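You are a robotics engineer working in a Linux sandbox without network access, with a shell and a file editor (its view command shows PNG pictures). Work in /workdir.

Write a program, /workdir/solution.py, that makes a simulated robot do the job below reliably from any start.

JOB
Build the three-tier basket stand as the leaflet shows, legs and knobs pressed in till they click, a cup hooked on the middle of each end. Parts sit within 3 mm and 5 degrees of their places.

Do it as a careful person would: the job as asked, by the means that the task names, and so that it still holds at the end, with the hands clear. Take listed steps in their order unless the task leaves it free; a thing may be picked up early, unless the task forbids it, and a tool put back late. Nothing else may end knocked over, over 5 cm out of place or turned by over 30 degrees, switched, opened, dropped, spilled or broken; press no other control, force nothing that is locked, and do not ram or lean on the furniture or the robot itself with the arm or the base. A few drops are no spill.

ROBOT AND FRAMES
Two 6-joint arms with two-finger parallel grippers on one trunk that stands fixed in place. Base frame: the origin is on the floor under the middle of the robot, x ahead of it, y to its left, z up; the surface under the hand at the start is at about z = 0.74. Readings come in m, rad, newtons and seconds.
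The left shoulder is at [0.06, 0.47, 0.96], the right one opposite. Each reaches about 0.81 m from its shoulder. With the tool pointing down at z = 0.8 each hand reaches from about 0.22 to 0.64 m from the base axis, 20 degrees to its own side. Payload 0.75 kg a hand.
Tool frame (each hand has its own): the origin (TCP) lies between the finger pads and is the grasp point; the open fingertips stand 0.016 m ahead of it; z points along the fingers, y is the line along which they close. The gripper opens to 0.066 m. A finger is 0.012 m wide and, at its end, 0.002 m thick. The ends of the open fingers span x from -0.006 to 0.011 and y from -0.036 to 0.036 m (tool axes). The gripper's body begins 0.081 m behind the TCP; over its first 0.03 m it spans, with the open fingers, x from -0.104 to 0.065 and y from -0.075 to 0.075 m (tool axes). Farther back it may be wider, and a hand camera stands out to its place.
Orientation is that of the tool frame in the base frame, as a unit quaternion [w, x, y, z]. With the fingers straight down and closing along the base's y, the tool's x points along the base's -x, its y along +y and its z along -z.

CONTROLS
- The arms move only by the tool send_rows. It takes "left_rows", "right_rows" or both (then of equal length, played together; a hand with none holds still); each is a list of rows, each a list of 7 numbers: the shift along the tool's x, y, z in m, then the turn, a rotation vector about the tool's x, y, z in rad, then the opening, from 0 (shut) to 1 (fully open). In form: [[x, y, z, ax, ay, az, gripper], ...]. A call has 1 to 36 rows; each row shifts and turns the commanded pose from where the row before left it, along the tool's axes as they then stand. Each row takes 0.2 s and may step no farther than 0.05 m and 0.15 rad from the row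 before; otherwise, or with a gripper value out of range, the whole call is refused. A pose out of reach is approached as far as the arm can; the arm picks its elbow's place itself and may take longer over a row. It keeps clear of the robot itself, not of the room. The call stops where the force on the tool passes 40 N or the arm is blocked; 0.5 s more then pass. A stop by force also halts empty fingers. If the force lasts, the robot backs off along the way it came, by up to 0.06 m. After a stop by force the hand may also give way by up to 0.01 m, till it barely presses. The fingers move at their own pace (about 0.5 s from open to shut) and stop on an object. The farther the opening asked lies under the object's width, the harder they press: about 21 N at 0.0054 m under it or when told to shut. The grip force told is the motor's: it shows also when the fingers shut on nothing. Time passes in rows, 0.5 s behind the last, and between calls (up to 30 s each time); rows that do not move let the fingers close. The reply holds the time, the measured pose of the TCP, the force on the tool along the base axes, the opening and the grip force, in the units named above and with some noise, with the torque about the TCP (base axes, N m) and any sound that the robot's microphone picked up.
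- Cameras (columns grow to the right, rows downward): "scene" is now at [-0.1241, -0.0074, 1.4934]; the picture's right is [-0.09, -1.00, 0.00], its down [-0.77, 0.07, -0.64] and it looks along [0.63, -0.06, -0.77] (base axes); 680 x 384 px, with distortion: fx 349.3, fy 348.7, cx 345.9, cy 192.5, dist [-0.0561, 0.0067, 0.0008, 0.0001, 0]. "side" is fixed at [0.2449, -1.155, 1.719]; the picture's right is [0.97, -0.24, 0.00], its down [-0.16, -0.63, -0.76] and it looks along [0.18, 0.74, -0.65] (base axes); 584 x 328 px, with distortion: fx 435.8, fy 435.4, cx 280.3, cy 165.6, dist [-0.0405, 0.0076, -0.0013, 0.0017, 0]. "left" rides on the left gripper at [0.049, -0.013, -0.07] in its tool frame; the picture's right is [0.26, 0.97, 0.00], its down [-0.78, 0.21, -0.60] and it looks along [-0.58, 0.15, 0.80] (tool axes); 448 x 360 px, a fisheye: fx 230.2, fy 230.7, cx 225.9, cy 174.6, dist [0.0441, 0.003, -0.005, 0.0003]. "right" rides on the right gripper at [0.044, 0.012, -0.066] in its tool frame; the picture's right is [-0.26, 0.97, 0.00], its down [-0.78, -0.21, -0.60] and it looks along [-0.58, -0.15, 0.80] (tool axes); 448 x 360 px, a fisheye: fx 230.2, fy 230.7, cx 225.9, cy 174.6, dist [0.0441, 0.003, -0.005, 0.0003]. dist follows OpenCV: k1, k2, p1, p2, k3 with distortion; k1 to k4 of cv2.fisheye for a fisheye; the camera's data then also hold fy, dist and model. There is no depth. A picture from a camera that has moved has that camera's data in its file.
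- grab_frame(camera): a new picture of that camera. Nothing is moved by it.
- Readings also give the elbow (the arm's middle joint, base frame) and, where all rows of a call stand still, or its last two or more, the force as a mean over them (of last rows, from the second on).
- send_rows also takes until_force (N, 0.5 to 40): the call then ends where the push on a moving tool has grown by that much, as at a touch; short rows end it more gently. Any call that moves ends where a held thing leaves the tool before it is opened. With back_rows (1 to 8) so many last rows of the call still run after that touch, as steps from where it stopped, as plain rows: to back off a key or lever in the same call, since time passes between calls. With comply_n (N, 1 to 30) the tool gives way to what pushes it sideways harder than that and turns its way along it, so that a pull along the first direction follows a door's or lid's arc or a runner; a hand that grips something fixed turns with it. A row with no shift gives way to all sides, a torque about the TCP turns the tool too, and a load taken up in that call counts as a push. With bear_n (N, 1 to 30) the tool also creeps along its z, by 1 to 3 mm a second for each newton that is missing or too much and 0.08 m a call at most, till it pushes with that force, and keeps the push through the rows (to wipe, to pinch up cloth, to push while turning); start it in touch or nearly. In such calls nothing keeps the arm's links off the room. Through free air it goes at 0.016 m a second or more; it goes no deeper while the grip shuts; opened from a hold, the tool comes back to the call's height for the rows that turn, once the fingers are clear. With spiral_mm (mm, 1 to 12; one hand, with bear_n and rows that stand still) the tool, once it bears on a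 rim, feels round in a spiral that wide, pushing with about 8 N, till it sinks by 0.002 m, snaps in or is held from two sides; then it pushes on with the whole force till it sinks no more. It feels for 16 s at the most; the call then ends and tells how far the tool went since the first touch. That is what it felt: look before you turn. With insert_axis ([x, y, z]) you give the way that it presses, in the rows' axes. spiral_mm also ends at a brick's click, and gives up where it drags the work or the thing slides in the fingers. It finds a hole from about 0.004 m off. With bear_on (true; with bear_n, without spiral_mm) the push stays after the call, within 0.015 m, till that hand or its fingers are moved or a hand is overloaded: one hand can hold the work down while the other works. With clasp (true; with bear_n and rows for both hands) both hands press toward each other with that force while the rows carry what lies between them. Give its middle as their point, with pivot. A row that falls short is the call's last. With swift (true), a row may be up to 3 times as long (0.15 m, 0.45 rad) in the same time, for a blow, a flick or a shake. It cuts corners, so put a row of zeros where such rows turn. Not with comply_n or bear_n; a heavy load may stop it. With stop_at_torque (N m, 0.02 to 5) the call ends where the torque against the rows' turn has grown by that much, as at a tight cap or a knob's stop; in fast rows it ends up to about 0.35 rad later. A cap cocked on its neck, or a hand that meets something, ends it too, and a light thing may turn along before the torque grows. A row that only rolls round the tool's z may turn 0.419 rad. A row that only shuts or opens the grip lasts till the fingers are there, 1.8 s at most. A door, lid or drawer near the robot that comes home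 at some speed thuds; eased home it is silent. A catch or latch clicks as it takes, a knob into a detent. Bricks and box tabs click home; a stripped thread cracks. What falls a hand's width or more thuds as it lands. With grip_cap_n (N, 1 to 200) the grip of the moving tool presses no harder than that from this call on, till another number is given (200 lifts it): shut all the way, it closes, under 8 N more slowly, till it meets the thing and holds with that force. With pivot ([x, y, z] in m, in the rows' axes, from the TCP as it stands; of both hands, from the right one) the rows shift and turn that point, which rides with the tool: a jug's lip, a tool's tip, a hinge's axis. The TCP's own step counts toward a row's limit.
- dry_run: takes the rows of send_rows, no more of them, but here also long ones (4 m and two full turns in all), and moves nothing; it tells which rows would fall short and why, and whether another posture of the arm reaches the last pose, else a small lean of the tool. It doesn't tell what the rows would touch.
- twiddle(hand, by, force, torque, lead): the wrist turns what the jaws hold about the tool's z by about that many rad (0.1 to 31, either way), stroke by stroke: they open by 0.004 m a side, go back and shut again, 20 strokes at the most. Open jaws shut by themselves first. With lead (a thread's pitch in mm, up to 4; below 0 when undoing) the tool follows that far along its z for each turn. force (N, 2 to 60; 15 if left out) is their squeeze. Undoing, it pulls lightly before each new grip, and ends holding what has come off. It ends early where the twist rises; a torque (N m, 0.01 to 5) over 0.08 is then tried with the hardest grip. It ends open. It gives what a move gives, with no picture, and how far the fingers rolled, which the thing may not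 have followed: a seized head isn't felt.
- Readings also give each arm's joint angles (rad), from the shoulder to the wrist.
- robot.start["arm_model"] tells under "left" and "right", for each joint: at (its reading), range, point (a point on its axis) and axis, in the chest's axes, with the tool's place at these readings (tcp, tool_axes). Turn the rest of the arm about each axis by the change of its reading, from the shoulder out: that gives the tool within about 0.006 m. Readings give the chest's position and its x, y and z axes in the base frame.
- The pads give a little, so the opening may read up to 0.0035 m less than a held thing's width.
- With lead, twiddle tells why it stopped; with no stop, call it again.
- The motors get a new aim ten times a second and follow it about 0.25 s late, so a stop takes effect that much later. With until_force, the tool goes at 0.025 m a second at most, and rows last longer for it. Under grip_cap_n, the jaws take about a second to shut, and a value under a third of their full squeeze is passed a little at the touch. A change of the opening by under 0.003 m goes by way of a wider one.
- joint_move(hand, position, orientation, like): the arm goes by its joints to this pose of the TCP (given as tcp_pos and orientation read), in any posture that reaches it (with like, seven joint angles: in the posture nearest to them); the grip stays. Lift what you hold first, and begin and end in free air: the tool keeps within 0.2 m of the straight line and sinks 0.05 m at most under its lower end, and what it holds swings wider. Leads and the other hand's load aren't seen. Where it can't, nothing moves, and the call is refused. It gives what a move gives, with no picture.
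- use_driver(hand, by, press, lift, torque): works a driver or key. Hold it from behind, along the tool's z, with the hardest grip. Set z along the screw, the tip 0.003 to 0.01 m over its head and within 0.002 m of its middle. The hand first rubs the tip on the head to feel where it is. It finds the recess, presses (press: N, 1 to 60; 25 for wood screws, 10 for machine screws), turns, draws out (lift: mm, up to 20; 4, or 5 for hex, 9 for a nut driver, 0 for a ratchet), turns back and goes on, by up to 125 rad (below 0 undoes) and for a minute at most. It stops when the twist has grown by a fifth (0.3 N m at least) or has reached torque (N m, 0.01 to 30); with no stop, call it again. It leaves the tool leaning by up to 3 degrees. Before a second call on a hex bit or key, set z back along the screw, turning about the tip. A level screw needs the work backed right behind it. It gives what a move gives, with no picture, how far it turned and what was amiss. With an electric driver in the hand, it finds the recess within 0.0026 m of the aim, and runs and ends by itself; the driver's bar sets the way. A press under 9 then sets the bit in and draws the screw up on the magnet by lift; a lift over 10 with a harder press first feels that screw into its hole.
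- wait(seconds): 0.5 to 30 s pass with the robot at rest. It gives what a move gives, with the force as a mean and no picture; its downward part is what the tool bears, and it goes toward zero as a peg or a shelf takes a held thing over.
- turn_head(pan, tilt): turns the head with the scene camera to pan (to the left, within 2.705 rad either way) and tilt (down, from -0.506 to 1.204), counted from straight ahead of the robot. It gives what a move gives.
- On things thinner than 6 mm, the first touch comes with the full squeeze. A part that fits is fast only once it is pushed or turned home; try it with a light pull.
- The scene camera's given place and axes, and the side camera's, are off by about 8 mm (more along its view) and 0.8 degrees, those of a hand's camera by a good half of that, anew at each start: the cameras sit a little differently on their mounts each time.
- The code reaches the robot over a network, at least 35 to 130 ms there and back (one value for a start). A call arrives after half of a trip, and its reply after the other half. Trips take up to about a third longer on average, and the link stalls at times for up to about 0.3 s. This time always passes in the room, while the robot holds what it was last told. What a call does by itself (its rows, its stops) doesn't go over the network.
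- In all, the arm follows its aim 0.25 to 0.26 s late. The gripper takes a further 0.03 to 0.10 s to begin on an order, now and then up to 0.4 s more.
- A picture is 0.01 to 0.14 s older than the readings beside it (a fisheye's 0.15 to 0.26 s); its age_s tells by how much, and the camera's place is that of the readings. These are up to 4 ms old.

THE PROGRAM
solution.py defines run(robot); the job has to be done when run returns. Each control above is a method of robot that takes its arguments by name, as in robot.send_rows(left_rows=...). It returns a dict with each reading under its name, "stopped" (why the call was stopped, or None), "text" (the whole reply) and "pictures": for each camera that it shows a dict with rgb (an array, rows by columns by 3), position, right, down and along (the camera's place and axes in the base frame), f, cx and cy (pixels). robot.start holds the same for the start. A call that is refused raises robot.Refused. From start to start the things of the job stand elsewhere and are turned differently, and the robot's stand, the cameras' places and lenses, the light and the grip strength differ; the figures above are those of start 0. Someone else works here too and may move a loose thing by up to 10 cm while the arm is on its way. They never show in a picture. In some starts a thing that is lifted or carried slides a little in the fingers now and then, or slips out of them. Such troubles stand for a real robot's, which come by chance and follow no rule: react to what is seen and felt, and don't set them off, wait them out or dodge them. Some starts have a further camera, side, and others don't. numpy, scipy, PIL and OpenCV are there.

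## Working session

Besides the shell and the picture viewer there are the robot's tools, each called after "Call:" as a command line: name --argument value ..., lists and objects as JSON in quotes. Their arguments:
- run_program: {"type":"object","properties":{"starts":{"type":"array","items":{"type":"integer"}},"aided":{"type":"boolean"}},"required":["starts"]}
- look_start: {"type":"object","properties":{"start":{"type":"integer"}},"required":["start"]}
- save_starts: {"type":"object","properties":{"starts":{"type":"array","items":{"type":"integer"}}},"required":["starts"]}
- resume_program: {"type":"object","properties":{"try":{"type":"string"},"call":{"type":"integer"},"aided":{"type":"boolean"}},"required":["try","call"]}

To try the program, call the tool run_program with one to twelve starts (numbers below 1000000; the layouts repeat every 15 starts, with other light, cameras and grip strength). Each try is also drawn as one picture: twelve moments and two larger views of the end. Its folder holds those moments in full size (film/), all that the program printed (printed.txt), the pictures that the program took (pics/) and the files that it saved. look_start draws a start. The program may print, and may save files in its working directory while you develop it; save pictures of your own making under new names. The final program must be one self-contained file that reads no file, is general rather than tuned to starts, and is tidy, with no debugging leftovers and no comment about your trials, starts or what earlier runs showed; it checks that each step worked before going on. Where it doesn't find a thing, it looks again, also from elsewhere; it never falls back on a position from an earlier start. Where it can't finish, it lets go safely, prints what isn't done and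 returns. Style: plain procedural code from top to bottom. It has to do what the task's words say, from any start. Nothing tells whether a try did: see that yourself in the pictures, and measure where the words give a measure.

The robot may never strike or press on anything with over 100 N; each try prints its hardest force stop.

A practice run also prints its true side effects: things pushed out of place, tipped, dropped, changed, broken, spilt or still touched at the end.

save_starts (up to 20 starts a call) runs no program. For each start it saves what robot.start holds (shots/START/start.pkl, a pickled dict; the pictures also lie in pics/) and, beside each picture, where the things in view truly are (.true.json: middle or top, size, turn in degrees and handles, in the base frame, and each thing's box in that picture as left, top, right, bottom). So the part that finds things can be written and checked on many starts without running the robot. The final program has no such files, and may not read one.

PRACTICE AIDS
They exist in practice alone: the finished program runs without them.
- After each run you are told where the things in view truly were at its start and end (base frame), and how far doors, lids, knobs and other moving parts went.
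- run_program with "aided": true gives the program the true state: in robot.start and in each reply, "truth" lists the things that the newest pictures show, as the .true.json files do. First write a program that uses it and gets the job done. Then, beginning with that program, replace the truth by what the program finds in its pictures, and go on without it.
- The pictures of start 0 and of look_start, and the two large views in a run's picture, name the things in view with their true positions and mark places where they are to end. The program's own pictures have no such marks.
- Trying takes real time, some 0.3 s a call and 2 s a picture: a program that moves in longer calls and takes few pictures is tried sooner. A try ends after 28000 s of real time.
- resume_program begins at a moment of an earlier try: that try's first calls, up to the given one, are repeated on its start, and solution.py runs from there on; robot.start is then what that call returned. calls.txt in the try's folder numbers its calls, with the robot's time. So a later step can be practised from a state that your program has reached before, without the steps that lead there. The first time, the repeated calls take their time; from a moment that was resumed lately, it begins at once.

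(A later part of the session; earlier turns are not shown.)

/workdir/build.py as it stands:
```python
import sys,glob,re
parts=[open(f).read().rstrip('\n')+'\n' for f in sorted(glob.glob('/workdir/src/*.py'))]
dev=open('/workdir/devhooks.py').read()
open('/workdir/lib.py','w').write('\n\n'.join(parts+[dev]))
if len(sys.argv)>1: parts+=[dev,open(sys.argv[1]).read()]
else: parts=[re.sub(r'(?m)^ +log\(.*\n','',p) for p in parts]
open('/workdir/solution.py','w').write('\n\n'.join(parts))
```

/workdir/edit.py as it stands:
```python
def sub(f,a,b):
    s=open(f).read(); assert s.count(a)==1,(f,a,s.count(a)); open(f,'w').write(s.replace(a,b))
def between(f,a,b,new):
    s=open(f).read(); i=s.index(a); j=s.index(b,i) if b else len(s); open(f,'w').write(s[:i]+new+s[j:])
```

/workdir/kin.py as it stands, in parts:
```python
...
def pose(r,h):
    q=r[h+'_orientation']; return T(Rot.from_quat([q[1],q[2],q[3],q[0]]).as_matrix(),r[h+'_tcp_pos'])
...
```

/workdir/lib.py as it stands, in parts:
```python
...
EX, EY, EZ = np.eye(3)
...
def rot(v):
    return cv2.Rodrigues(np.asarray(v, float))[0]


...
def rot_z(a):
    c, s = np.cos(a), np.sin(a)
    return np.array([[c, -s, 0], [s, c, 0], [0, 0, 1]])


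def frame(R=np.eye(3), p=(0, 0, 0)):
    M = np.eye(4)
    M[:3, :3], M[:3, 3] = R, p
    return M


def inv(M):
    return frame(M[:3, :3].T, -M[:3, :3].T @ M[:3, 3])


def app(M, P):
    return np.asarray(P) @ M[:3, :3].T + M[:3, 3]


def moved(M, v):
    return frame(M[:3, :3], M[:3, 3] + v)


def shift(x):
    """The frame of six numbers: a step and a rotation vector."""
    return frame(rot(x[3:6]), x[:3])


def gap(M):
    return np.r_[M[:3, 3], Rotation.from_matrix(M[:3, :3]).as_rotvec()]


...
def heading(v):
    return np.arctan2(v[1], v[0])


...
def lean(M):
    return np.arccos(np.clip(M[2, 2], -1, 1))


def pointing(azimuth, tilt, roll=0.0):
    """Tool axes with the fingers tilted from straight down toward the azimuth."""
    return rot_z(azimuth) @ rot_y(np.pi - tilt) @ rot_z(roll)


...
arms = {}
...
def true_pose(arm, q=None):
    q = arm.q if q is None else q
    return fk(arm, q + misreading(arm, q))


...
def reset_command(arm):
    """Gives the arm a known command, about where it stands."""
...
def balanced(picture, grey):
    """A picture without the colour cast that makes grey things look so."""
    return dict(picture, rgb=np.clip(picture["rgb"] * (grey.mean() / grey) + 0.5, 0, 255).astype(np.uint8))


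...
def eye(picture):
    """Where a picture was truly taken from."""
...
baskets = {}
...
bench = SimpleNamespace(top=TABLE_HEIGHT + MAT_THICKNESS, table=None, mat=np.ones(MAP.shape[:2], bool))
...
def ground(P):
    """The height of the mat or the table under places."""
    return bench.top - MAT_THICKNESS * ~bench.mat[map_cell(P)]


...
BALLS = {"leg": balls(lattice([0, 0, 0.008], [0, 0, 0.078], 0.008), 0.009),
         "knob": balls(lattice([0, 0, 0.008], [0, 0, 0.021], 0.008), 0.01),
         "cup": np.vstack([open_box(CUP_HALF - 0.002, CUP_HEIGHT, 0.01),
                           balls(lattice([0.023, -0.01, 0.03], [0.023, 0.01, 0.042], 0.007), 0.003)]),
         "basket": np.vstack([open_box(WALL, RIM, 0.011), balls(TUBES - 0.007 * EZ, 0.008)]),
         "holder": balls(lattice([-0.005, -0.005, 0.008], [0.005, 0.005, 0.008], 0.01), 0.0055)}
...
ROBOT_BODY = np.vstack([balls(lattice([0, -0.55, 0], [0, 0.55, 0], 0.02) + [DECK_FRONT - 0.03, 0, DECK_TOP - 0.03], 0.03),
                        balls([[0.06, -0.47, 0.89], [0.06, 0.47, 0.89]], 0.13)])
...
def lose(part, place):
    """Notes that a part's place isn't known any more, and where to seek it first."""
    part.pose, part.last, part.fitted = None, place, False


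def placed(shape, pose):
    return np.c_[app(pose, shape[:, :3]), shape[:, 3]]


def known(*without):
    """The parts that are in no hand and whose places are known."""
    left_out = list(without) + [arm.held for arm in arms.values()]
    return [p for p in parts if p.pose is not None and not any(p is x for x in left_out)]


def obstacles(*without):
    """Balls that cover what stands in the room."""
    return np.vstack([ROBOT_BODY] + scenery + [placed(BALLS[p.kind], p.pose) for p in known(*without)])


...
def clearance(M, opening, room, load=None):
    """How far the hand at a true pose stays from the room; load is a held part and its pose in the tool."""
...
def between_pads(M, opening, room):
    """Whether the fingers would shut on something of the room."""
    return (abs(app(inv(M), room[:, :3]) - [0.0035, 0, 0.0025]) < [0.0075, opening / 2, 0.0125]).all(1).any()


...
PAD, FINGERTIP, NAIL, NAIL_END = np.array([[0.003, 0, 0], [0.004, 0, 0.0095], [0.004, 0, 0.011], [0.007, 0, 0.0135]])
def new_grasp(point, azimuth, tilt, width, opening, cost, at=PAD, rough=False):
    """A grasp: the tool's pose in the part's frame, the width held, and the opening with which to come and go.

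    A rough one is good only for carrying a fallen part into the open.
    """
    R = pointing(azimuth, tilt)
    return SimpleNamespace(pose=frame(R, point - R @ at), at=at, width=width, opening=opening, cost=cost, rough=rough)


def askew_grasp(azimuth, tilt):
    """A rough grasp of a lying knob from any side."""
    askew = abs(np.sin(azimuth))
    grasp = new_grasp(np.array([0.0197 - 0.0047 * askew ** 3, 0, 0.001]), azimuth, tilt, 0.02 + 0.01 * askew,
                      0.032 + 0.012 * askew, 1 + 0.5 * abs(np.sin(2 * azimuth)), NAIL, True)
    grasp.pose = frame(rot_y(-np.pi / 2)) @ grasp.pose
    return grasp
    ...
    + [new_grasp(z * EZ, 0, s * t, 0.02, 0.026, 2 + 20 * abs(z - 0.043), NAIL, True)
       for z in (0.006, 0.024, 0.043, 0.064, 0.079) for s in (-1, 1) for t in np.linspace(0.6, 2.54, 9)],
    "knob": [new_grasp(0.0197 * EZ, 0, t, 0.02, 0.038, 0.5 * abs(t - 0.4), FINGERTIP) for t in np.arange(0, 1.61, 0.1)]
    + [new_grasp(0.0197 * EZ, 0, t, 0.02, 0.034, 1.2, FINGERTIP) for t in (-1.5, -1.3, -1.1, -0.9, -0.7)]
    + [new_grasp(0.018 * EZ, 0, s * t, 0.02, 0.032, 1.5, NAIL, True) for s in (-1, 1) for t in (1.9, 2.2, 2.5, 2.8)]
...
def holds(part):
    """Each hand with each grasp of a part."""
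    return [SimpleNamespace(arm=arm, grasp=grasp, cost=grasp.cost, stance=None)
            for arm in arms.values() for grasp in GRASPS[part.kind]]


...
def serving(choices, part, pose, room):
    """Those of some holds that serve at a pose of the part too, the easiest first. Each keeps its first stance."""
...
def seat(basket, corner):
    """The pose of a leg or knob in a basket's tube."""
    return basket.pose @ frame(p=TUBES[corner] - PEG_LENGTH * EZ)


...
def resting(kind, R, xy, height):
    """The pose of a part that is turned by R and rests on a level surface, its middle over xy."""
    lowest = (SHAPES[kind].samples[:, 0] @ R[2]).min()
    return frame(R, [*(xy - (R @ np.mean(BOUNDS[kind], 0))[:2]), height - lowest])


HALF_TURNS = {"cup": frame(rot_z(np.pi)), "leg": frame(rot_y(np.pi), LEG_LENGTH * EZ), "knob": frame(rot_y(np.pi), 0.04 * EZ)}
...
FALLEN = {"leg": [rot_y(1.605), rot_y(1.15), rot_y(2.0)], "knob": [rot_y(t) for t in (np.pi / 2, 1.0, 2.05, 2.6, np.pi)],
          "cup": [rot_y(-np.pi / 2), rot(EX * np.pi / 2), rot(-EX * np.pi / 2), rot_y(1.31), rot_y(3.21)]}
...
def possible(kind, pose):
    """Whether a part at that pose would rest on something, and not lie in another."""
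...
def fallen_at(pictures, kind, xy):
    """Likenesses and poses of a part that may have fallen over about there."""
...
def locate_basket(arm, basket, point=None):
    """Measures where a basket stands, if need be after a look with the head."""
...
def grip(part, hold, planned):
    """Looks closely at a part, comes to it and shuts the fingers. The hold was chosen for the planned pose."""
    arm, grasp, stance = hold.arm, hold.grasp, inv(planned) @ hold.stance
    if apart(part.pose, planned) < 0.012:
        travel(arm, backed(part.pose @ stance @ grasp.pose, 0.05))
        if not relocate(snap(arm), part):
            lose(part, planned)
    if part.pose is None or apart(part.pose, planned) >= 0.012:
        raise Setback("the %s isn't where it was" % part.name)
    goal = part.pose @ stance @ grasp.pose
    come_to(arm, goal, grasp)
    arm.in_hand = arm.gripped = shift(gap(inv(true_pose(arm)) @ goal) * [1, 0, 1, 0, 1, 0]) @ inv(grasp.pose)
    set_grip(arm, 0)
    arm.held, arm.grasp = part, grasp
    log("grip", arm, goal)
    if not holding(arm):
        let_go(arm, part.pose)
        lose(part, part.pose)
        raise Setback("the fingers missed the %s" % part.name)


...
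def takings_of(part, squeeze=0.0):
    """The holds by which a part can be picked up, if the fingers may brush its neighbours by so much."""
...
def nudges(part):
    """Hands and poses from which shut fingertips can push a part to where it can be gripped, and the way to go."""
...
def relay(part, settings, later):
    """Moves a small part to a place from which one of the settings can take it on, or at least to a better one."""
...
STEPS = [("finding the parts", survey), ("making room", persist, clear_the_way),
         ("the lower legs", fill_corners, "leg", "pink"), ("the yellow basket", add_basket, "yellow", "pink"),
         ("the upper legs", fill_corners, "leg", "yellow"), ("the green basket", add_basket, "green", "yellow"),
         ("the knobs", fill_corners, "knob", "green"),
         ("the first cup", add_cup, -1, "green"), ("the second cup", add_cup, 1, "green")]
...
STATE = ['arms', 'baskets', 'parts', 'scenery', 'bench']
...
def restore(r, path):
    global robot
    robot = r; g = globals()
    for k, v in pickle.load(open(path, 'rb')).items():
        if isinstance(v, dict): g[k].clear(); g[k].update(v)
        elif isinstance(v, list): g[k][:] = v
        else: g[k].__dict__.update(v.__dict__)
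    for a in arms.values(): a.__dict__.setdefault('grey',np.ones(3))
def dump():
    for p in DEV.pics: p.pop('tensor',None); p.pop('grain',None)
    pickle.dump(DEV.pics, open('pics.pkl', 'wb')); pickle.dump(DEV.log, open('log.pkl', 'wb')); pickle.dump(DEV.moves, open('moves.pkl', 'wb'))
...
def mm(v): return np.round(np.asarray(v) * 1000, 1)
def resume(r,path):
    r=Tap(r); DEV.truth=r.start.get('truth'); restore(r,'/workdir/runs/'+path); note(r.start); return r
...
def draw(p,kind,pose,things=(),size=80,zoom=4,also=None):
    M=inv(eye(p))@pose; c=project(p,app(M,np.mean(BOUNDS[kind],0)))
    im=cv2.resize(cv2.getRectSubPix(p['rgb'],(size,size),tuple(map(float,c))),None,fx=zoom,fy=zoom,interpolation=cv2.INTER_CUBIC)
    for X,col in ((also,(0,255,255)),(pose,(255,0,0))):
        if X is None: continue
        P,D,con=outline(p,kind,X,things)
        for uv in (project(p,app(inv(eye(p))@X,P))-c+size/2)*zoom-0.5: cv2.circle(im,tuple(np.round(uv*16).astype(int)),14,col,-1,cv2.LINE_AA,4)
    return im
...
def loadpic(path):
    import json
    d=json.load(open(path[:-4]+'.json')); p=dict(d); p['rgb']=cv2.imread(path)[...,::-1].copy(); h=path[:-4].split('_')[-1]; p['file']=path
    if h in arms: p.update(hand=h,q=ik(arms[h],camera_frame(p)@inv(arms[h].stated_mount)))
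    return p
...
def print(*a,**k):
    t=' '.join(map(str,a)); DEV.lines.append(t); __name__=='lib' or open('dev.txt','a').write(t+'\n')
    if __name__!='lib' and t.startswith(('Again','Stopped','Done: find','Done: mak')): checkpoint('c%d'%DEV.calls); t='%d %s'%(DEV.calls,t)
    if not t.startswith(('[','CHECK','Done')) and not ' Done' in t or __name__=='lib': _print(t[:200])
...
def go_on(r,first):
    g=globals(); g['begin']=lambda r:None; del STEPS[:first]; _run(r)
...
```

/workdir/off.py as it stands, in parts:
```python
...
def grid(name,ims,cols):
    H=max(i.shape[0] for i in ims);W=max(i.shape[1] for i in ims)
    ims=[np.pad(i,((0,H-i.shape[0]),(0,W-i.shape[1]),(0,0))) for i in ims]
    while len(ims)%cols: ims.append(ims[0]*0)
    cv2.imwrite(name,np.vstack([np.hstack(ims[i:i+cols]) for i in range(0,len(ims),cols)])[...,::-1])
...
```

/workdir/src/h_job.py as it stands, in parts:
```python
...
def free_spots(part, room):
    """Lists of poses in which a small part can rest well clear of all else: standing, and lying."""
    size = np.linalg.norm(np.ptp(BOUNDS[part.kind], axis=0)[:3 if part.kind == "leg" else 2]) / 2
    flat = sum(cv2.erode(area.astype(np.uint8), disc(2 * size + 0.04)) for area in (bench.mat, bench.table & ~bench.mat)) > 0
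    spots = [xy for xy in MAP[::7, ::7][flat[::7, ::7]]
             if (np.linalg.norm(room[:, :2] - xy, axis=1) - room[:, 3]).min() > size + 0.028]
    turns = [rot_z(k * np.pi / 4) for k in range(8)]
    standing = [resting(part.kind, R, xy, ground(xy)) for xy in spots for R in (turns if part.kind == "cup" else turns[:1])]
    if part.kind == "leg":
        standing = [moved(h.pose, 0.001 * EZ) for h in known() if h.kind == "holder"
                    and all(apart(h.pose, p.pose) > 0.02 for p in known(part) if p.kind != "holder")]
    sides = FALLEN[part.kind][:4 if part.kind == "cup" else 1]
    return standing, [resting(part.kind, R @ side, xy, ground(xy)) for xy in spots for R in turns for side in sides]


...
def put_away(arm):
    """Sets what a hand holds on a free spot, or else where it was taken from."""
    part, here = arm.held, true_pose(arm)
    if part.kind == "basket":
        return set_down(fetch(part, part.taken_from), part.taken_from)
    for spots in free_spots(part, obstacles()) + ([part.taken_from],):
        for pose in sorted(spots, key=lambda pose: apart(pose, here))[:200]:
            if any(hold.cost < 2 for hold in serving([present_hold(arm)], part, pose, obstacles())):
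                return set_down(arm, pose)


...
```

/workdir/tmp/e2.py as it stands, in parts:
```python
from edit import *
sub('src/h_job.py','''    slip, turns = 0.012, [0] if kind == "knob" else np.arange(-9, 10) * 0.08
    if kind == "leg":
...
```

```bash
cd /workdir && cat > t_159.py <<'E'
from off import *
import lib as L
restore(None,'runs/075_start159/ck_basket2.pkl')
for p in parts:
    if p.kind=='leg': print(p.fitted,mm(p.pose[:3,3]))
pics=[]
for n in ('208_right','210_right','213_right','215_right','219_left','222_left','233_left','235_left','237_left'):
    p=loadpic(f'runs/074_start159/pics/{n}.png'); p['opening']=.066 if 'right' in n else .02; pics.append(balanced(p,arms[p['hand']].grey))
leg=min((p for p in parts if p.kind=='leg' and not p.fitted),key=lambda p:np.linalg.norm(p.pose[:2,3]-[.615,.08])); leg.pose=None
s,M=max(fallen_at(pics,'leg',np.array([.659,.046])),key=lambda f:f[0]); leg.pose=M
print(s,mm(M[:3,3]),mm(app(M,.086*EZ)),np.degrees(lean(M)),bench.top,possible('leg',M))
pickle.dump({k: getattr(L,k) for k in STATE},open('tmp/ck159.pkl','wb'))
grid('tmp/a.png',[draw(p,'leg',M,size=110,zoom=3) for p in pics],5)
S=np.vstack(scenery); print(len(S),S.min(0).round(3).tolist(),S.max(0).round(3).tolist())
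near=S[(abs(S[:,1]-.05)<.012)]; print(mm(near[near[:,2].argsort()]))
for sq in (0,.003,.006): print(sq,len(takings_of(leg,sq)))
print(len(list(itertools.islice(nudges(leg),5))))
E
python3 t_159.py; sed -n '/^def chart_table/,/^def [a-z]*_[a-z]*(/p' src/*.py | head -60; grep -n "leaflet" src/*.py
```

```text
False [619.1  74.3 754. ]
False [620.1 121.3 753.8]
True [614.8 -76.9 772.8]
True [492.9 -72.5 772.8]
False [ 616.2 -452.2  751.8]
True [ 486.3 -254.3  772.8]
False [ 616.4 -405.1  752.1]
True [ 608.2 -258.8  772.8]
0.4454944275942554 [697.2  63.  751. ] [623.6  23.2 770.9] 76.66192230539227 0.7499825969511857 False
1420 [0.694, -0.302, 0.741, 0.012] [0.876, 0.127, 1.006, 0.012]
[[ 713.7   42.8  741.    12. ]
 [ 714.4   54.8  741.    12. ]
 [ 725.    42.2  752.5   12. ]
 [ 713.7   42.8  752.5   12. ]
 [ 714.4   54.8  752.5   12. ]
 [ 725.7   54.1  752.5   12. ]
 [ 725.7   54.1  764.    12. ]
 [ 725.    42.2  764.    12. ]
 [ 736.2   41.5  775.5   12. ]
 [ 736.9   53.5  775.5   12. ]
 [ 736.9   53.5  787.1   12. ]
 [ 736.2   41.5  787.1   12. ]
 [ 747.5   40.8  798.6   12. ]
 [ 748.2   52.8  798.6   12. ]
 [ 748.2   52.8  810.1   12. ]
 [ 747.5   40.8  810.1   12. ]
 [ 759.5   52.1  821.6   12. ]
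 [ 758.8   40.1  821.6   12. ]
 [ 758.8   40.1  833.2   12. ]
 [ 759.5   52.1  833.2   12. ]
 [ 770.7   51.4  844.7   12. ]
 [ 770.    39.4  844.7   12. ]
 [ 770.    39.4  856.2   12. ]
 [ 770.7   51.4  856.2   12. ]
 [ 782.    50.7  867.7   12. ]
 [ 781.3   38.8  867.7   12. ]
 [ 781.3   38.8  879.2   12. ]
 [ 782.    50.7  879.2   12. ]
 [ 793.3   50.1  890.8   12. ]
 [ 792.6   38.1  890.8   12. ]
 [ 792.6   38.1  902.3   12. ]
 [ 793.3   50.1  902.3   12. ]
 [ 804.5   49.4  913.8   12. ]
 [ 805.3   61.4  913.8   12. ]
 [ 815.8   48.7  925.3   12. ]
 [ 804.5   49.4  925.3   12. ]
 [ 805.3   61.4  925.3   12. ]
 [ 816.5   60.7  925.3   12. ]
 [ 815.8   48.7  936.9   12. ]
 [ 816.5   60.7  936.9   12. ]
 [ 827.1   48.   948.4   12. ]
 [ 827.8   60.   948.4   12. ]
 [ 816.5   60.7  948.4   12. ]
 [ 815.8   48.7  948.4   12. ]
 [ 827.8   60.   959.9   12. ]
 [ 827.1   48.   959.9   12. ]
 [ 827.1   48.   971.4   12. ]
 [ 838.3   47.4  971.4   12. ]
 [ 827.8   60.   971.4   12. ]
 [ 839.1   59.3  971.4   12. ]
 [ 839.1   59.3  982.9   12. ]
 [ 838.3   47.4  982.9   12. ]
 [ 850.3   58.7  994.5   12. ]
 [ 849.6   46.7  994.5   12. ]
 [ 838.3   47.4  994.5   12. ]
 [ 839.1   59.3  994.5   12. ]
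 [ 849.6   46.7 1006.    12. ]
 [ 850.3   58.7 1006.    12. ]]
0 0
0.003 0
0.006 0
0
def chart_table(pictures):
    """Finds the table, the mat on it, and the leaflet behind the mat."""
    pink = baskets["pink"].pose
    bench.top = pink[2, 3]
    layers = [np.ma.array(warmth(rgb), mask=~seen) for rgb, seen in overhead(pictures, bench.top - 0.004, baskets.values())]
    tone = np.ma.median(np.ma.stack(layers), 0)
    wood = (tone > 0.26).filled(False)
    bench.table = filled(MAP[opened(wood, 0.04) > 0])
    plain = (abs(tone) < 0.2).filled(False) & bench.table
    chart_mat(plain.astype(np.float32) - wood)
    labels = cv2.connectedComponents(opened(plain & ~bench.mat & (MAP[..., 0] > pink[0, 3] + 0.1), 0.018))[1]
    sheet = MAP[labels == 1 + np.bincount(labels.ravel(), minlength=2)[1:].argmax()]
    if len(sheet) > 300:
        chart_leaflet(sheet)


def whiteness(rgb):
    usual = cv2.medianBlur(np.maximum(rgb.min(2), 0.68 * rgb.max(2)).astype(np.uint8), 21)
    return (rgb.min(2) / (usual + 8.0) - 1.05) / 0.35


def blueness(rgb):
    return ((rgb[..., 2] - rgb[..., :2].max(2)) / (rgb.max(2) + 10) - 0.12) / 0.1


def brownness(rgb):
    return cv2.morphologyEx(warmth(rgb), cv2.MORPH_TOPHAT, disc(0.04)) / 0.3


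def likely_spots(pictures, look, height, size, things):
src/g_look.py:118:def chart_leaflet(sheet):
src/g_look.py:119:    """Notes the leaflet, which leans back from the front edge of the places that it hides."""
src/g_look.py:138:    """Finds the table, the mat on it, and the leaflet behind the mat."""
src/g_look.py:150:        chart_leaflet(sheet)
```

View /workdir/tmp/a.png

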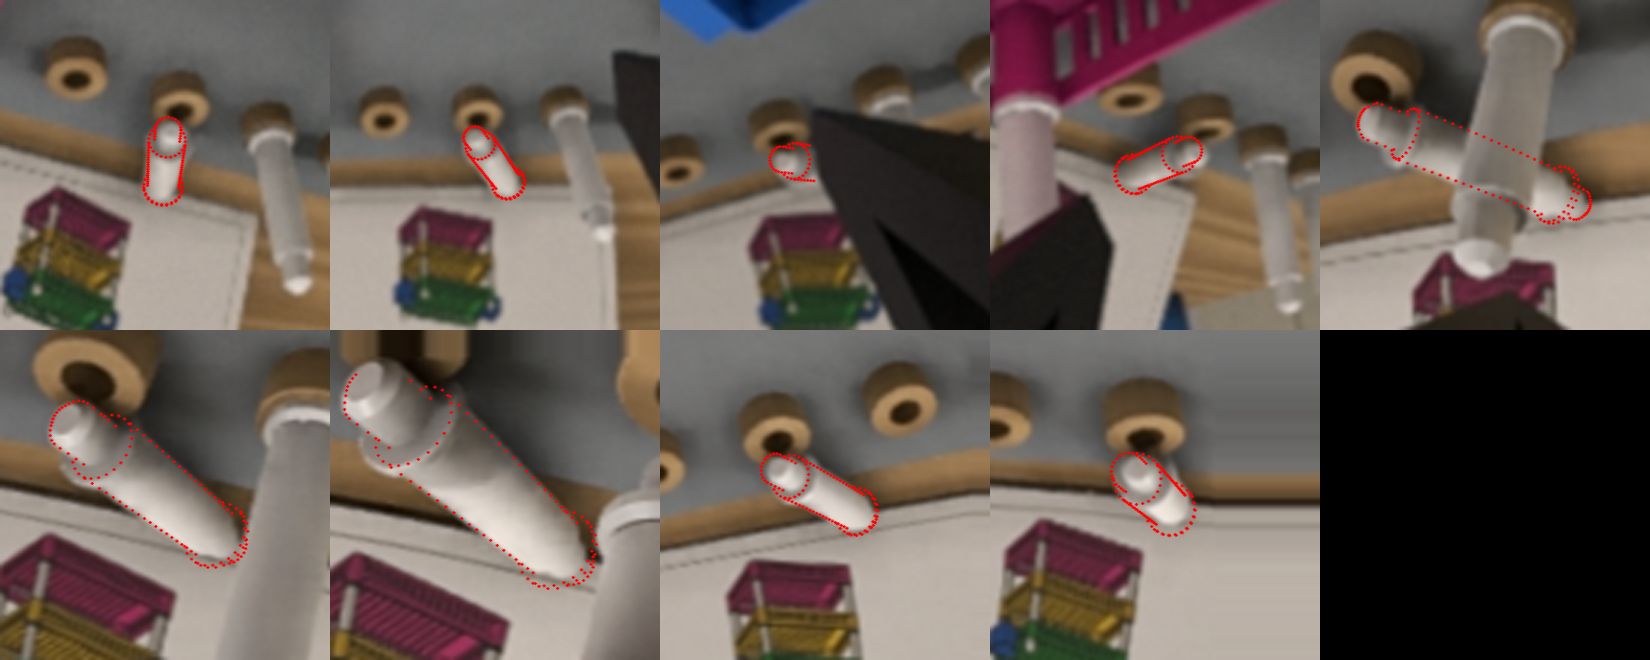

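```bash
cd /workdir && cat > t_159b.py <<'E'
from off import *
import lib as L
restore(None,'tmp/ck159.pkl')
leg=[p for p in parts if p.kind=='leg' and lean(p.pose)>0.5][0]
for flip in (0,1):
    if flip: leg.pose=leg.pose@HALF_TURNS['leg']
    free=serving(holds(leg),leg,leg.pose,ROBOT_BODY); print('no obstacles',[(h.arm.name[0],round(h.cost,1)) for h in free])
    for h in free[:8]:
        M=h.stance@h.grasp.pose; print(h.arm.name,mm(M[:3,3]),'tilt %.2f'%(np.pi-lean(M)),'head %.0f'%np.degrees(heading(M[:3,2])),[(p.name,round(1000*clearance(M,h.grasp.opening,placed(BALLS[p.kind],p.pose)))) for p in known(leg) if clearance(M,h.grasp.opening,placed(BALLS[p.kind],p.pose))<0.001],round(1000*clearance(M,h.grasp.opening,np.vstack(scenery))))
    y=baskets['yellow']; old=y.pose; y.pose=frame(rot_z(1.8),[.469,.213,.75])
    print('before yellow',[len(takings_of(leg,s)) for s in (0,.003,.006)],len(list(itertools.islice(nudges(leg),5)))); y.pose=old
E
python3 t_159b.py
```

```text
no obstacles []
before yellow [0, 0, 0] 0
no obstacles []
before yellow [0, 0, 0] 0
```

```bash
cd /workdir && cat > t_159c.py <<'E'
from off import *
import lib as L, time
restore(None,'tmp/ck159.pkl')
leg=[p for p in parts if p.kind=='leg' and lean(p.pose)>0.5][0]
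def skew(z,t,a):
    g=new_grasp(np.zeros(3),0,t,0.02,0.026+0.018*abs(a),3+abs(a),NAIL,True); g.pose=frame(rot(a*EX),z*EZ)@g.pose; g.tag=(z,round(t,2),a); return g
G=[skew(z,s*t,a) for z in (0.006,0.014,0.024,0.064,0.072,0.079) for s in (-1,1) for t in np.linspace(0.6,2.54,17) for a in (-1.1,-0.9,-0.7,-0.35,0.35,0.7,0.9,1.1)]
H=[SimpleNamespace(arm=a,grasp=g,cost=g.cost,stance=None) for a in arms.values() for g in G]
for name,room in (('free',ROBOT_BODY),('room',obstacles(leg)),('squeezed',obstacles(leg)-[0,0,0,.003]),('squeezed6',obstacles(leg)-[0,0,0,.006])):
    t=time.time(); S=serving(H,leg,leg.pose,room); print(name,len(S),'%.1fs'%(time.time()-t)); H=[SimpleNamespace(arm=h.arm,grasp=h.grasp,cost=h.grasp.cost,stance=None) for h in S] if name=='free' else H
    for h in S[:10]:
        M=h.stance@h.grasp.pose; print('  ',h.arm.name,h.grasp.tag,'cost %.1f'%h.cost,mm(M[:3,3]),'tilt %.2f'%(np.pi-lean(M)),'head %.0f'%np.degrees(heading(M[:3,2])),'roll %.2f'%M[2,1],between_pads(M,h.grasp.opening,obstacles(leg)))
E
python3 t_159c.py
```

```text
free 44 2.1s
   left (0.079, np.float64(-0.6), -0.9) cost 5.6 [625.4  30.1 779.6] tilt 0.82 head -32 roll -0.17 False
   left (0.072, np.float64(-0.6), -0.9) cost 5.8 [631.4  33.3 778. ] tilt 0.82 head -32 roll -0.17 False
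   left (0.079, np.float64(-0.72), -0.7) cost 5.9 [625.4  30.1 779.6] tilt 0.80 head -25 roll -0.26 False
   left (0.079, np.float64(-0.6), -0.7) cost 6.1 [624.1  30.1 778.9] tilt 0.92 head -22 roll -0.26 False
   left (0.079, np.float64(-0.72), -1.1) cost 6.1 [627.2  30.7 779.9] tilt 0.75 head -47 roll -0.20 False
   left (0.079, np.float64(0.6), -1.1) cost 6.1 [625.   29.  779.7] tilt 0.78 head -44 roll 0.23 False
   left (0.079, np.float64(-0.84), -0.9) cost 6.1 [626.9  30.8 779.8] tilt 0.75 head -40 roll -0.27 False
   left (0.072, np.float64(-0.72), -0.7) cost 6.2 [631.4  33.3 777.9] tilt 0.80 head -25 roll -0.26 False
   left (0.064, np.float64(-0.6), -0.9) cost 6.2 [638.3  37.  776.1] tilt 0.82 head -32 roll -0.17 False
   left (0.079, np.float64(0.72), 0.9) cost 6.2 [620.6  31.2 775.1] tilt 0.71 head -34 roll 0.17 False
room 0 0.1s
squeezed 1 0.1s
   left (0.079, np.float64(-0.72), -0.7) cost 6.6 [625.4  30.1 779.6] tilt 0.80 head -25 roll -0.26 False
squeezed6 4 0.1s
   left (0.079, np.float64(-0.72), -0.7) cost 6.0 [625.4  30.1 779.6] tilt 0.80 head -25 roll -0.26 False
   left (0.072, np.float64(-0.72), -0.7) cost 7.2 [631.4  33.3 777.9] tilt 0.80 head -25 roll -0.26 False
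   left (0.064, np.float64(-0.6), -0.7) cost 7.8 [636.9  37.1 775.5] tilt 0.92 head -22 roll -0.26 False
   left (0.079, np.float64(-0.6), 0.9) cost 8.7 [622.6  33.4 775.6] tilt 0.71 head -29 roll -0.42 True
```

```bash
cd /workdir && cp -r src tmp/src_before_skew && cat > tmp/e3.py <<'E'
from edit import *
sub('src/e_plan.py','''    R = pointing(azimuth, tilt)
    return SimpleNamespace(pose=frame(R, point - R @ at), at=at, width=width, opening=opening, cost=cost, rough=rough)
''','''    R = pointing(azimuth, tilt)
    return SimpleNamespace(pose=frame(R, point - R @ at), at=at, width=width, opening=opening, cost=cost, rough=rough, skew=0)


def skewed_grasp(height, tilt, skew):
    """A rough grasp of a lying leg's end, which swings the leg square to the fingers as they shut."""
    grasp = new_grasp(np.zeros(3), 0, tilt, 0.02, 0.038, 5, NAIL, True)
    grasp.pose, grasp.skew = frame(rot(skew * EX), height * EZ) @ grasp.pose, skew
    return grasp
''')
sub('src/e_plan.py','''       for z in (0.006, 0.024, 0.043, 0.064, 0.079) for s in (-1, 1) for t in np.linspace(0.6, 2.54, 9)],
''','''       for z in (0.006, 0.024, 0.043, 0.064, 0.079) for s in (-1, 1) for t in np.linspace(0.6, 2.54, 9)]
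    + [skewed_grasp(z, s * t, a) for z in (0.01, 0.076) for s in (-1, 1) for t in np.linspace(0.6, 2.54, 17) for a in (-0.7, 0.7)],
''')
sub('src/h_job.py','''    arm.in_hand = arm.gripped = shift(gap(inv(true_pose(arm)) @ goal) * [1, 0, 1, 0, 1, 0]) @ inv(grasp.pose)
''','''    pinch = frame(p=app(grasp.pose, grasp.at))
    square = pinch @ frame(rot(-grasp.skew * EX)) @ inv(pinch) @ grasp.pose
    arm.in_hand = arm.gripped = shift(gap(inv(true_pose(arm)) @ goal) * [1, 0, 1, 0, 1, 0]) @ inv(square)
''')
E
PYTHONPATH=. python3 tmp/e3.py && python3 build.py && sed -n '/^def rot(/,/^def /p;/^def pointing/,/^def /p' src/a_geometry.py && cat > t_159d.py <<'E'
from off import *
import lib as L, time
restore(None,'tmp/ck159.pkl')
leg=[p for p in parts if p.kind=='leg' and lean(p.pose)>0.5][0]; base=leg.pose
rng=np.random.default_rng(0)
for k in range(8):
    leg.pose=moved(base@(HALF_TURNS['leg'] if k%2 else np.eye(4)),rng.normal(0,.002,3)*(k>1))
    t=time.time(); print([len(takings_of(leg,s)) for s in (0,.003,.006)],'%.1f'%(time.time()-t))
leg.pose=base
L.take=lambda part,h:print('TAKE',h.arm.name,h.grasp.skew,h.cost); L.set_down=lambda a,p:print('SET',mm(p[:3,3]),lean(p))
room=obstacles(leg); goal=seat(baskets['yellow'],0); t=time.time(); relay(leg,serving(holds(leg),leg,goal,room),room); print(time.time()-t)
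E
python3 t_159d.py
cat > exp24.py <<'E'
def test(r):
    r=resume(r,'075_start159/ck_basket2.pkl'); g=globals()
    for a in arms.values(): a.grip=1.0; reset_command(a)
    leg=min((p for p in parts if p.kind=='leg' and not p.fitted),key=lambda p:np.linalg.norm(p.pose[:2,3]-[.615,.08]))
    lose(leg,frame(p=[.615,.03,.78]))
    locate_basket(arms['right'],baskets['yellow'])
    STEPS[4:]=[("one leg",persist,fill_corner,"leg",baskets["yellow"])]
    g['nearest_part']=lambda k,p:leg
    go_on(r,4)
E
python3 build.py exp24.py; tail -4 runs/074_start159/calls.txt
```

```text
def rot(v):
    return cv2.Rodrigues(np.asarray(v, float))[0]


def rot_y(a):
def pointing(azimuth, tilt, roll=0.0):
    """Tool axes with the fingers tilted from straight down toward the azimuth."""
    return rot_z(azimuth) @ rot_y(np.pi - tilt) @ rot_z(roll)


def fit(f, x, loose, rounds=6, soft=2.5):
[0, 1, 1] 0.8
[0, 1, 1] 0.8
[0, 0, 1] 0.8
[0, 1, 1] 0.8
[0, 0, 1] 0.8
[0, 1, 1] 0.7
[0, 1, 1] 0.7
[0, 0, 1] 0.7
271 504.7 s send_rows
272 507.6 s send_rows
273 507.8 s grab_frame
274 512.9 s send_rows
Traceback (most recent call last):
  File "/workdir/t_159d.py", line 11, in <module>
    room=obstacles(leg); goal=seat(baskets['yellow'],0); t=time.time(); relay(leg,serving(holds(leg),leg,goal,room),room); print(time.time()-t)
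                                                                        ~~~~~^^^^^^^^^^^^^^^^^^^^^^^^^^^^^^^^^^^^^^^^^^^^
  File "/workdir/lib.py", line 1970, in relay
    raise GiveUp("no hand can bring the %s to its place" % part.name)
lib.GiveUp: no hand can bring the leg to its place
```

```bash
cd /workdir && cat > tmp/e4.py <<'E'
from edit import *
sub('src/h_job.py','''    sides = FALLEN[part.kind][:4 if part.kind == "cup" else 1]
    return standing, [resting(part.kind, R @ side, xy, ground(xy)) for xy in spots for R in turns for side in sides]
''','''    groups = {"cup": [FALLEN["cup"][:4]], "knob": [FALLEN["knob"][:1]], "leg": [FALLEN["leg"][:1], FALLEN["leg"][1:]]}[part.kind]
    lying = [[resting(part.kind, R @ side, xy, ground(xy)) for xy in spots for R in turns for side in sides] for sides in groups]
    return [standing] + lying
''')
sub('src/h_job.py','free_spots(part, obstacles()) + ([part.taken_from],)','free_spots(part, obstacles()) + [[part.taken_from]]')
sub('src/h_job.py','can rest well clear of all else: standing, and lying.','can be left well clear of all else: standing, lying, and a leg also aslant.')
E
PYTHONPATH=. python3 tmp/e4.py && python3 build.py && sed -i 's/range(8)/range(1)/' t_159d.py && python3 t_159d.py; grep -n "free_spots" src/*.py
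```

```text
[0, 1, 1] 0.7
[0] relay leg by left cost 8.95 tilt 1.0 to [472.2 121.  754.1] lean 1.1
TAKE left -0.7 8.946779920254546
SET [472.2 121.  754.1] 1.15
2.6113128662109375
src/h_job.py:171:def free_spots(part, room):
src/h_job.py:195:    for spots in free_spots(part, np.vstack([room, later])) if takings and settings else ():
src/h_job.py:327:    for spots in free_spots(part, obstacles()) + [[part.taken_from]]:
```

```bash
cd /workdir && python3 build.py exp24.py
```

```text
(no output)
```

Call:
resume_program --try "074_start159" --call 274 --aided true

```text
start 159: the program ran to its end; ended at 569 s after 16 calls; force stops 0; side effects: none; picture: runs/081_start159/film.png
truly, at the start (base frame, m): yellow tier basket middle [0.469, 0.213, 0.766], turned 104.0 degrees; green tier basket middle [0.449, -0.404, 0.766], turned -124.0 degrees; hook-on cup middle [0.639, -0.572, 0.765], turned 105.0 degrees; hook-on cup middle [0.483, 0.038, 0.771], turned 110.0 degrees; push-in leg middle [0.615, -0.015, 0.793], turned -90.0 degrees; push-in leg middle [0.615, 0.032, 0.793], turned -90.0 degrees; push-in leg middle [0.615, 0.079, 0.793], turned -90.0 degrees; push-in leg middle [0.615, 0.126, 0.793], turned -90.0 degrees; push-in leg middle [0.615, -0.305, 0.793], turned -90.0 degrees; push-in leg middle [0.615, -0.352, 0.793], turned -90.0 degrees; push-in leg middle [0.615, -0.399, 0.793], turned -90.0 degrees; push-in leg middle [0.615, -0.446, 0.793], turned -90.0 degrees; corner knob middle [0.448, -0.156, 0.764], turned 0.0 degrees; corner knob middle [0.369, -0.01, 0.764], turned 167.0 degrees; corner knob middle [0.35, 0.056, 0.755], turned 147.0 degrees; corner knob middle [0.454, -0.064, 0.764], turned -144.0 degrees
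truly, at the end (base frame, m): yellow tier basket middle [0.547, -0.16, 0.862], turned 89.0 degrees; green tier basket middle [0.449, -0.404, 0.766], turned -124.0 degrees; hook-on cup middle [0.637, -0.568, 0.762], turned 103.0 degrees; hook-on cup middle [0.483, 0.038, 0.771], turned 110.0 degrees; push-in leg middle [0.608, -0.07, 0.815], turned -71.0 degrees; push-in leg middle [0.656, 0.048, 0.759], turned -61.0 degrees; push-in leg middle [0.487, -0.068, 0.815], turned -131.0 degrees; push-in leg middle [0.615, 0.126, 0.793], turned -90.0 degrees; push-in leg middle [0.485, -0.249, 0.815], turned -130.0 degrees; push-in leg middle [0.606, -0.251, 0.815], turned -152.0 degrees; push-in leg middle [0.615, -0.399, 0.793], turned -90.0 degrees; push-in leg middle [0.615, -0.446, 0.793], turned -90.0 degrees; corner knob middle [0.448, -0.156, 0.764], turned 0.0 degrees; corner knob middle [0.369, -0.01, 0.764], turned 167.0 degrees; corner knob middle [0.35, 0.056, 0.755], turned 147.0 degrees; corner knob middle [0.454, -0.064, 0.764], turned -144.0 degrees
15 Stopped, since no hand can bring the leg to its place. Not done: one leg.
end call 16 t 569.0 cpu 26 MB 162
```

```bash
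cd /workdir; grep -v "advance\|lineup" $(ls -d runs/*_start159 | tail -1)/dev.txt | cut -c1-190 | head -60
```

```text
[13] found leg 0.60[699.  58. 749.]/74 0.25x[475. -66. 749.]/69 0.21[420.  56. 748.]/0 0.18[ 638. -104.  750.]/0
[15] plan leg at [698.9  58.3 749.1] NONE
Stopped, since no hand can bring the leg to its place. Not done: one leg.
CHECKPOINT c15 call 15 t 561.5 cpu 26
end call 16 t 569.0 cpu 26 MB 162
```

```bash
cd /workdir && cat > t_159e.py <<'E'
from off import *
import lib as L, time
restore(None,'runs/081_start159/ck_c15.pkl')
leg=[p for p in parts if p.kind=='leg' and lean(p.pose)>0.5][0]
print(mm(leg.pose[:3,3]),mm(app(leg.pose,.086*EZ)),[len(takings_of(leg,s)) for s in (0,.003,.006)])
def skew(z,t,a):
    g=skewed_grasp(z,t,a); g.tag=(z,round(float(t),2),a); return g
G=[skew(z,s*t,a) for z in (0.066,0.072,0.076,0.079) for s in (-1,1) for t in np.linspace(0.36,1.2,8) for a in (-1.1,-0.9,-0.7,-0.5,0.5,0.7,0.9,1.1)]
H=[SimpleNamespace(arm=a,grasp=g,cost=g.cost,stance=None) for a in arms.values() for g in G]
for name,room in (('free',ROBOT_BODY),('room',obstacles(leg)),('squeezed',obstacles(leg)-[0,0,0,.003]),('squeezed6',obstacles(leg)-[0,0,0,.006])):
    t=time.time(); S=serving(H,leg,leg.pose,room); print(name,len(S),'%.1fs'%(time.time()-t))
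    for h in S[:14]:
        M=h.stance@h.grasp.pose; o=h.grasp.opening; print('  ',h.arm.name,h.grasp.tag,'cost %.1f'%h.cost,mm(M[:3,3]),'tilt %.2f'%(np.pi-lean(M)),'head %.0f'%np.degrees(heading(M[:3,2])),'roll %.2f'%M[2,1],between_pads(M,o,obstacles(leg)),[(p.name,round(1000*clearance(M,o,placed(BALLS[p.kind],p.pose)))) for p in known(leg) if clearance(M,o,placed(BALLS[p.kind],p.pose))<0.001])
E
python3 t_159e.py
```

```text
[698.9  58.3 749.1] [624.3  21.9 771.6] [0, 0, 0]
free 80 0.8s
   left (0.079, -0.36, -0.9) cost 6.2 [626.2  27.1 780.4] tilt 0.77 head -28 roll 0.00 False [('leg', -4), ('cup', -8)]
   left (0.079, -0.36, -1.1) cost 6.4 [627.1  28.6 780.4] tilt 0.78 head -43 roll -0.08 False [('leg', -17), ('cup', -4)]
   left (0.079, -0.48, -0.9) cost 6.4 [626.4  28.  780.3] tilt 0.79 head -32 roll -0.10 False [('leg', -7), ('cup', -6)]
   left (0.076, -0.36, -1.1) cost 6.5 [629.7  29.9 779.6] tilt 0.78 head -43 roll -0.08 False [('leg', -18), ('cup', -5)]
   left (0.076, -0.48, -0.9) cost 6.5 [629.   29.3 779.5] tilt 0.79 head -32 roll -0.10 False [('leg', -9), ('cup', -6)]
   left (0.079, -0.36, -0.7) cost 6.5 [624.6  26.8 779.8] tilt 0.90 head -17 roll -0.04 False [('cup', -15)]
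   left (0.079, 0.36, 0.9) cost 6.6 [621.1  29.8 774.8] tilt 0.77 head -28 roll -0.00 False [('leg', -4), ('cup', -26)]
   left (0.072, -0.36, -1.1) cost 6.6 [633.2  31.6 778.5] tilt 0.78 head -43 roll -0.08 False [('leg', -20), ('cup', -4)]
   left (0.072, -0.48, -0.9) cost 6.7 [632.5  30.9 778.5] tilt 0.79 head -32 roll -0.10 False [('leg', -11), ('cup', -5)]
   left (0.079, -0.48, -1.1) cost 6.7 [627.2  29.3 780.1] tilt 0.82 head -46 roll -0.16 False [('leg', -19), ('cup', -4)]
   left (0.076, 0.36, 0.9) cost 6.7 [623.7  31.1 774.1] tilt 0.77 head -28 roll -0.00 False [('leg', -5), ('cup', -28)]
   left (0.076, -0.48, -1.1) cost 6.7 [629.8  30.6 779.3] tilt 0.82 head -46 roll -0.16 False [('leg', -20), ('cup', -3)]
   left (0.079, 0.48, -1.1) cost 6.8 [625.8  28.1 780. ] tilt 0.83 head -46 roll 0.18 False [('leg', -19), ('cup', -2), ('holder', 1)]
   left (0.079, -0.6, -0.9) cost 6.9 [626.7  28.9 780.1] tilt 0.82 head -36 roll -0.20 False [('leg', -11), ('cup', -3)]
room 0 0.8s
squeezed 2 0.8s
   left (0.076, -0.72, -0.5) cost 8.8 [628.1  30.4 778.7] tilt 0.86 head -22 roll -0.41 False [('cup', 0)]
   left (0.072, -0.72, -0.5) cost 9.0 [631.6  32.1 777.7] tilt 0.86 head -22 roll -0.41 False [('leg', -1)]
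squeezed6 6 0.8s
   left (0.076, -0.72, -0.5) cost 8.1 [628.1  30.4 778.7] tilt 0.86 head -22 roll -0.41 False [('cup', 0)]
   left (0.079, -0.72, -0.5) cost 8.3 [625.5  29.2 779.5] tilt 0.86 head -22 roll -0.41 False [('cup', -2)]
   left (0.072, -0.72, -0.5) cost 8.5 [631.6  32.1 777.7] tilt 0.86 head -22 roll -0.41 False [('leg', -1)]
   left (0.079, -0.84, -0.5) cost 8.5 [626.9  29.4 779.9] tilt 0.76 head -27 roll -0.41 False [('leg', -3)]
   left (0.079, -0.72, -0.7) cost 8.9 [626.6  28.9 780.1] tilt 0.80 head -29 roll -0.29 False [('leg', -5)]
   left (0.072, -0.6, -0.7) cost 9.1 [631.4  31.9 777.6] tilt 0.91 head -26 roll -0.29 False [('leg', -4), ('cup', -4)]
```

```bash
cd /workdir && cat t_mc.py; cat drop.py | head -40
```

```text
from t_dry import *
import t_dry
kind=sys.argv[1]; rng=np.random.default_rng(int(sys.argv[2])); bad=[]
def trial(s,k):
    restore(None,'runs/032_start%d/ck_%s.pkl'%(s,{'knob':'basket3','cup':'knob4','leg':'basket2'}[kind])); out.clear()
    for a in arms.values(): a.held=None; a.q=readings(a,frame(pointing(a.side*0.3,0),[0.33,-a.side*0.45,1.05]))
    part=rng.choice([p for p in parts if p.kind==kind and not p.fitted]); old=part.pose; room=obstacles(part)
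    while True:
        xy=old[:2,3]+rng.uniform(.03,.1)*rot_z(rng.uniform(0,7))[:2,0]
        R=rot_z(rng.uniform(0,7))@(np.eye(3) if kind=='cup' and len(sys.argv)<5 else FALLEN[kind][rng.integers(4) if kind=='cup' else 0])
        pose=resting(kind,R,xy,ground(xy)); own=placed(BALLS[kind],pose)
        if bench.table[map_cell(xy)] and xy[0]>.26 and floor_under(xy)==ground(xy) and (np.linalg.norm(own[:,None,:3]-room[:,:3],axis=2)-own[:,None,3]-room[:,3]).min()>0.001: break
    part.pose=pose; b=baskets['yellow' if kind=='leg' else 'green']
    goal=min([hanger(b,e) for e in(-1,1)] if kind=='cup' else [seat(b,c) for c in range(4)],key=lambda g:apart(g,old)); t=time.time()
    try: fetch(part,goal); res='ok'
    except (GiveUp,Setback) as e:
        res='FAIL '+str(e)[:25]+' takings %d'%len(serving(holds(part),part,pose,room)); bad.append((s,pose,[p is part for p in parts].index(True)))
    near=(np.linalg.norm(own[:,None,:3]-room[:,:3],axis=2)-own[:,None,3]-room[:,3]).min()
    if res!='ok' or time.time()-t>30: print(s,mm(xy).round(),'yaw %.1f gap %.0f'%(heading(R[:,2]),near*1000),res,' '.join(out),'%.0fs'%(time.time()-t),flush=True)
n=int(sys.argv[3])
for k in range(n): trial([15,16,18,19,20,21,22,23,24,25][k%10],k)
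print('failed',len(bad),'of',n); pickle.dump(bad,open('tmp/bad_%s%s.pkl'%(kind,sys.argv[2]),'wb'))
class Dropper(Tap):
    def __init__(s,r,rate): Tap.__init__(s,r); s.rng=np.random.default_rng(int(abs(r.start['left_tcp_pos'][0])*1e4)); s.plan={}; s.rate=rate
    def send_rows(s,**k):
        (key,rows),=k.items(); arm=arms[key[:-5]]; f=Tap.__getattr__(s,'send_rows')
        if arm.held is not None and rows[0][6]==0 and any(rows[0][:6]) and 'snap' not in heard and other(arm).held is None:
            n=s.plan.setdefault(id(arm.held),int(s.rng.integers(2,40)) if s.rng.random()<s.rate[arm.held.kind] else 10**6)
            s.plan[id(arm.held)]=n-len(rows)
            if n<len(rows):
                s.plan[id(arm.held)]=10**6; wide=min(1,(arm.opening+.014)/.066)
                r=f(**{key:rows[:n]+[[0]*6+[wide]]*3+[[0]*6+[0]]*3}); note(r)
                print('DROP',arm.held.name,'at',mm(middle(arm.held.kind,true_pose(arm)@arm.in_hand)).round(),'call',DEV.calls,'opening %.1f'%(1000*arm.opening))
                return dict(r,stopped='test drop')
        return f(**k)
def test(r):
    r=Dropper(r,dict(leg=.15,knob=.3,cup=.6,basket=.25)); DEV.truth=r.start.get('truth'); _run(r)
```

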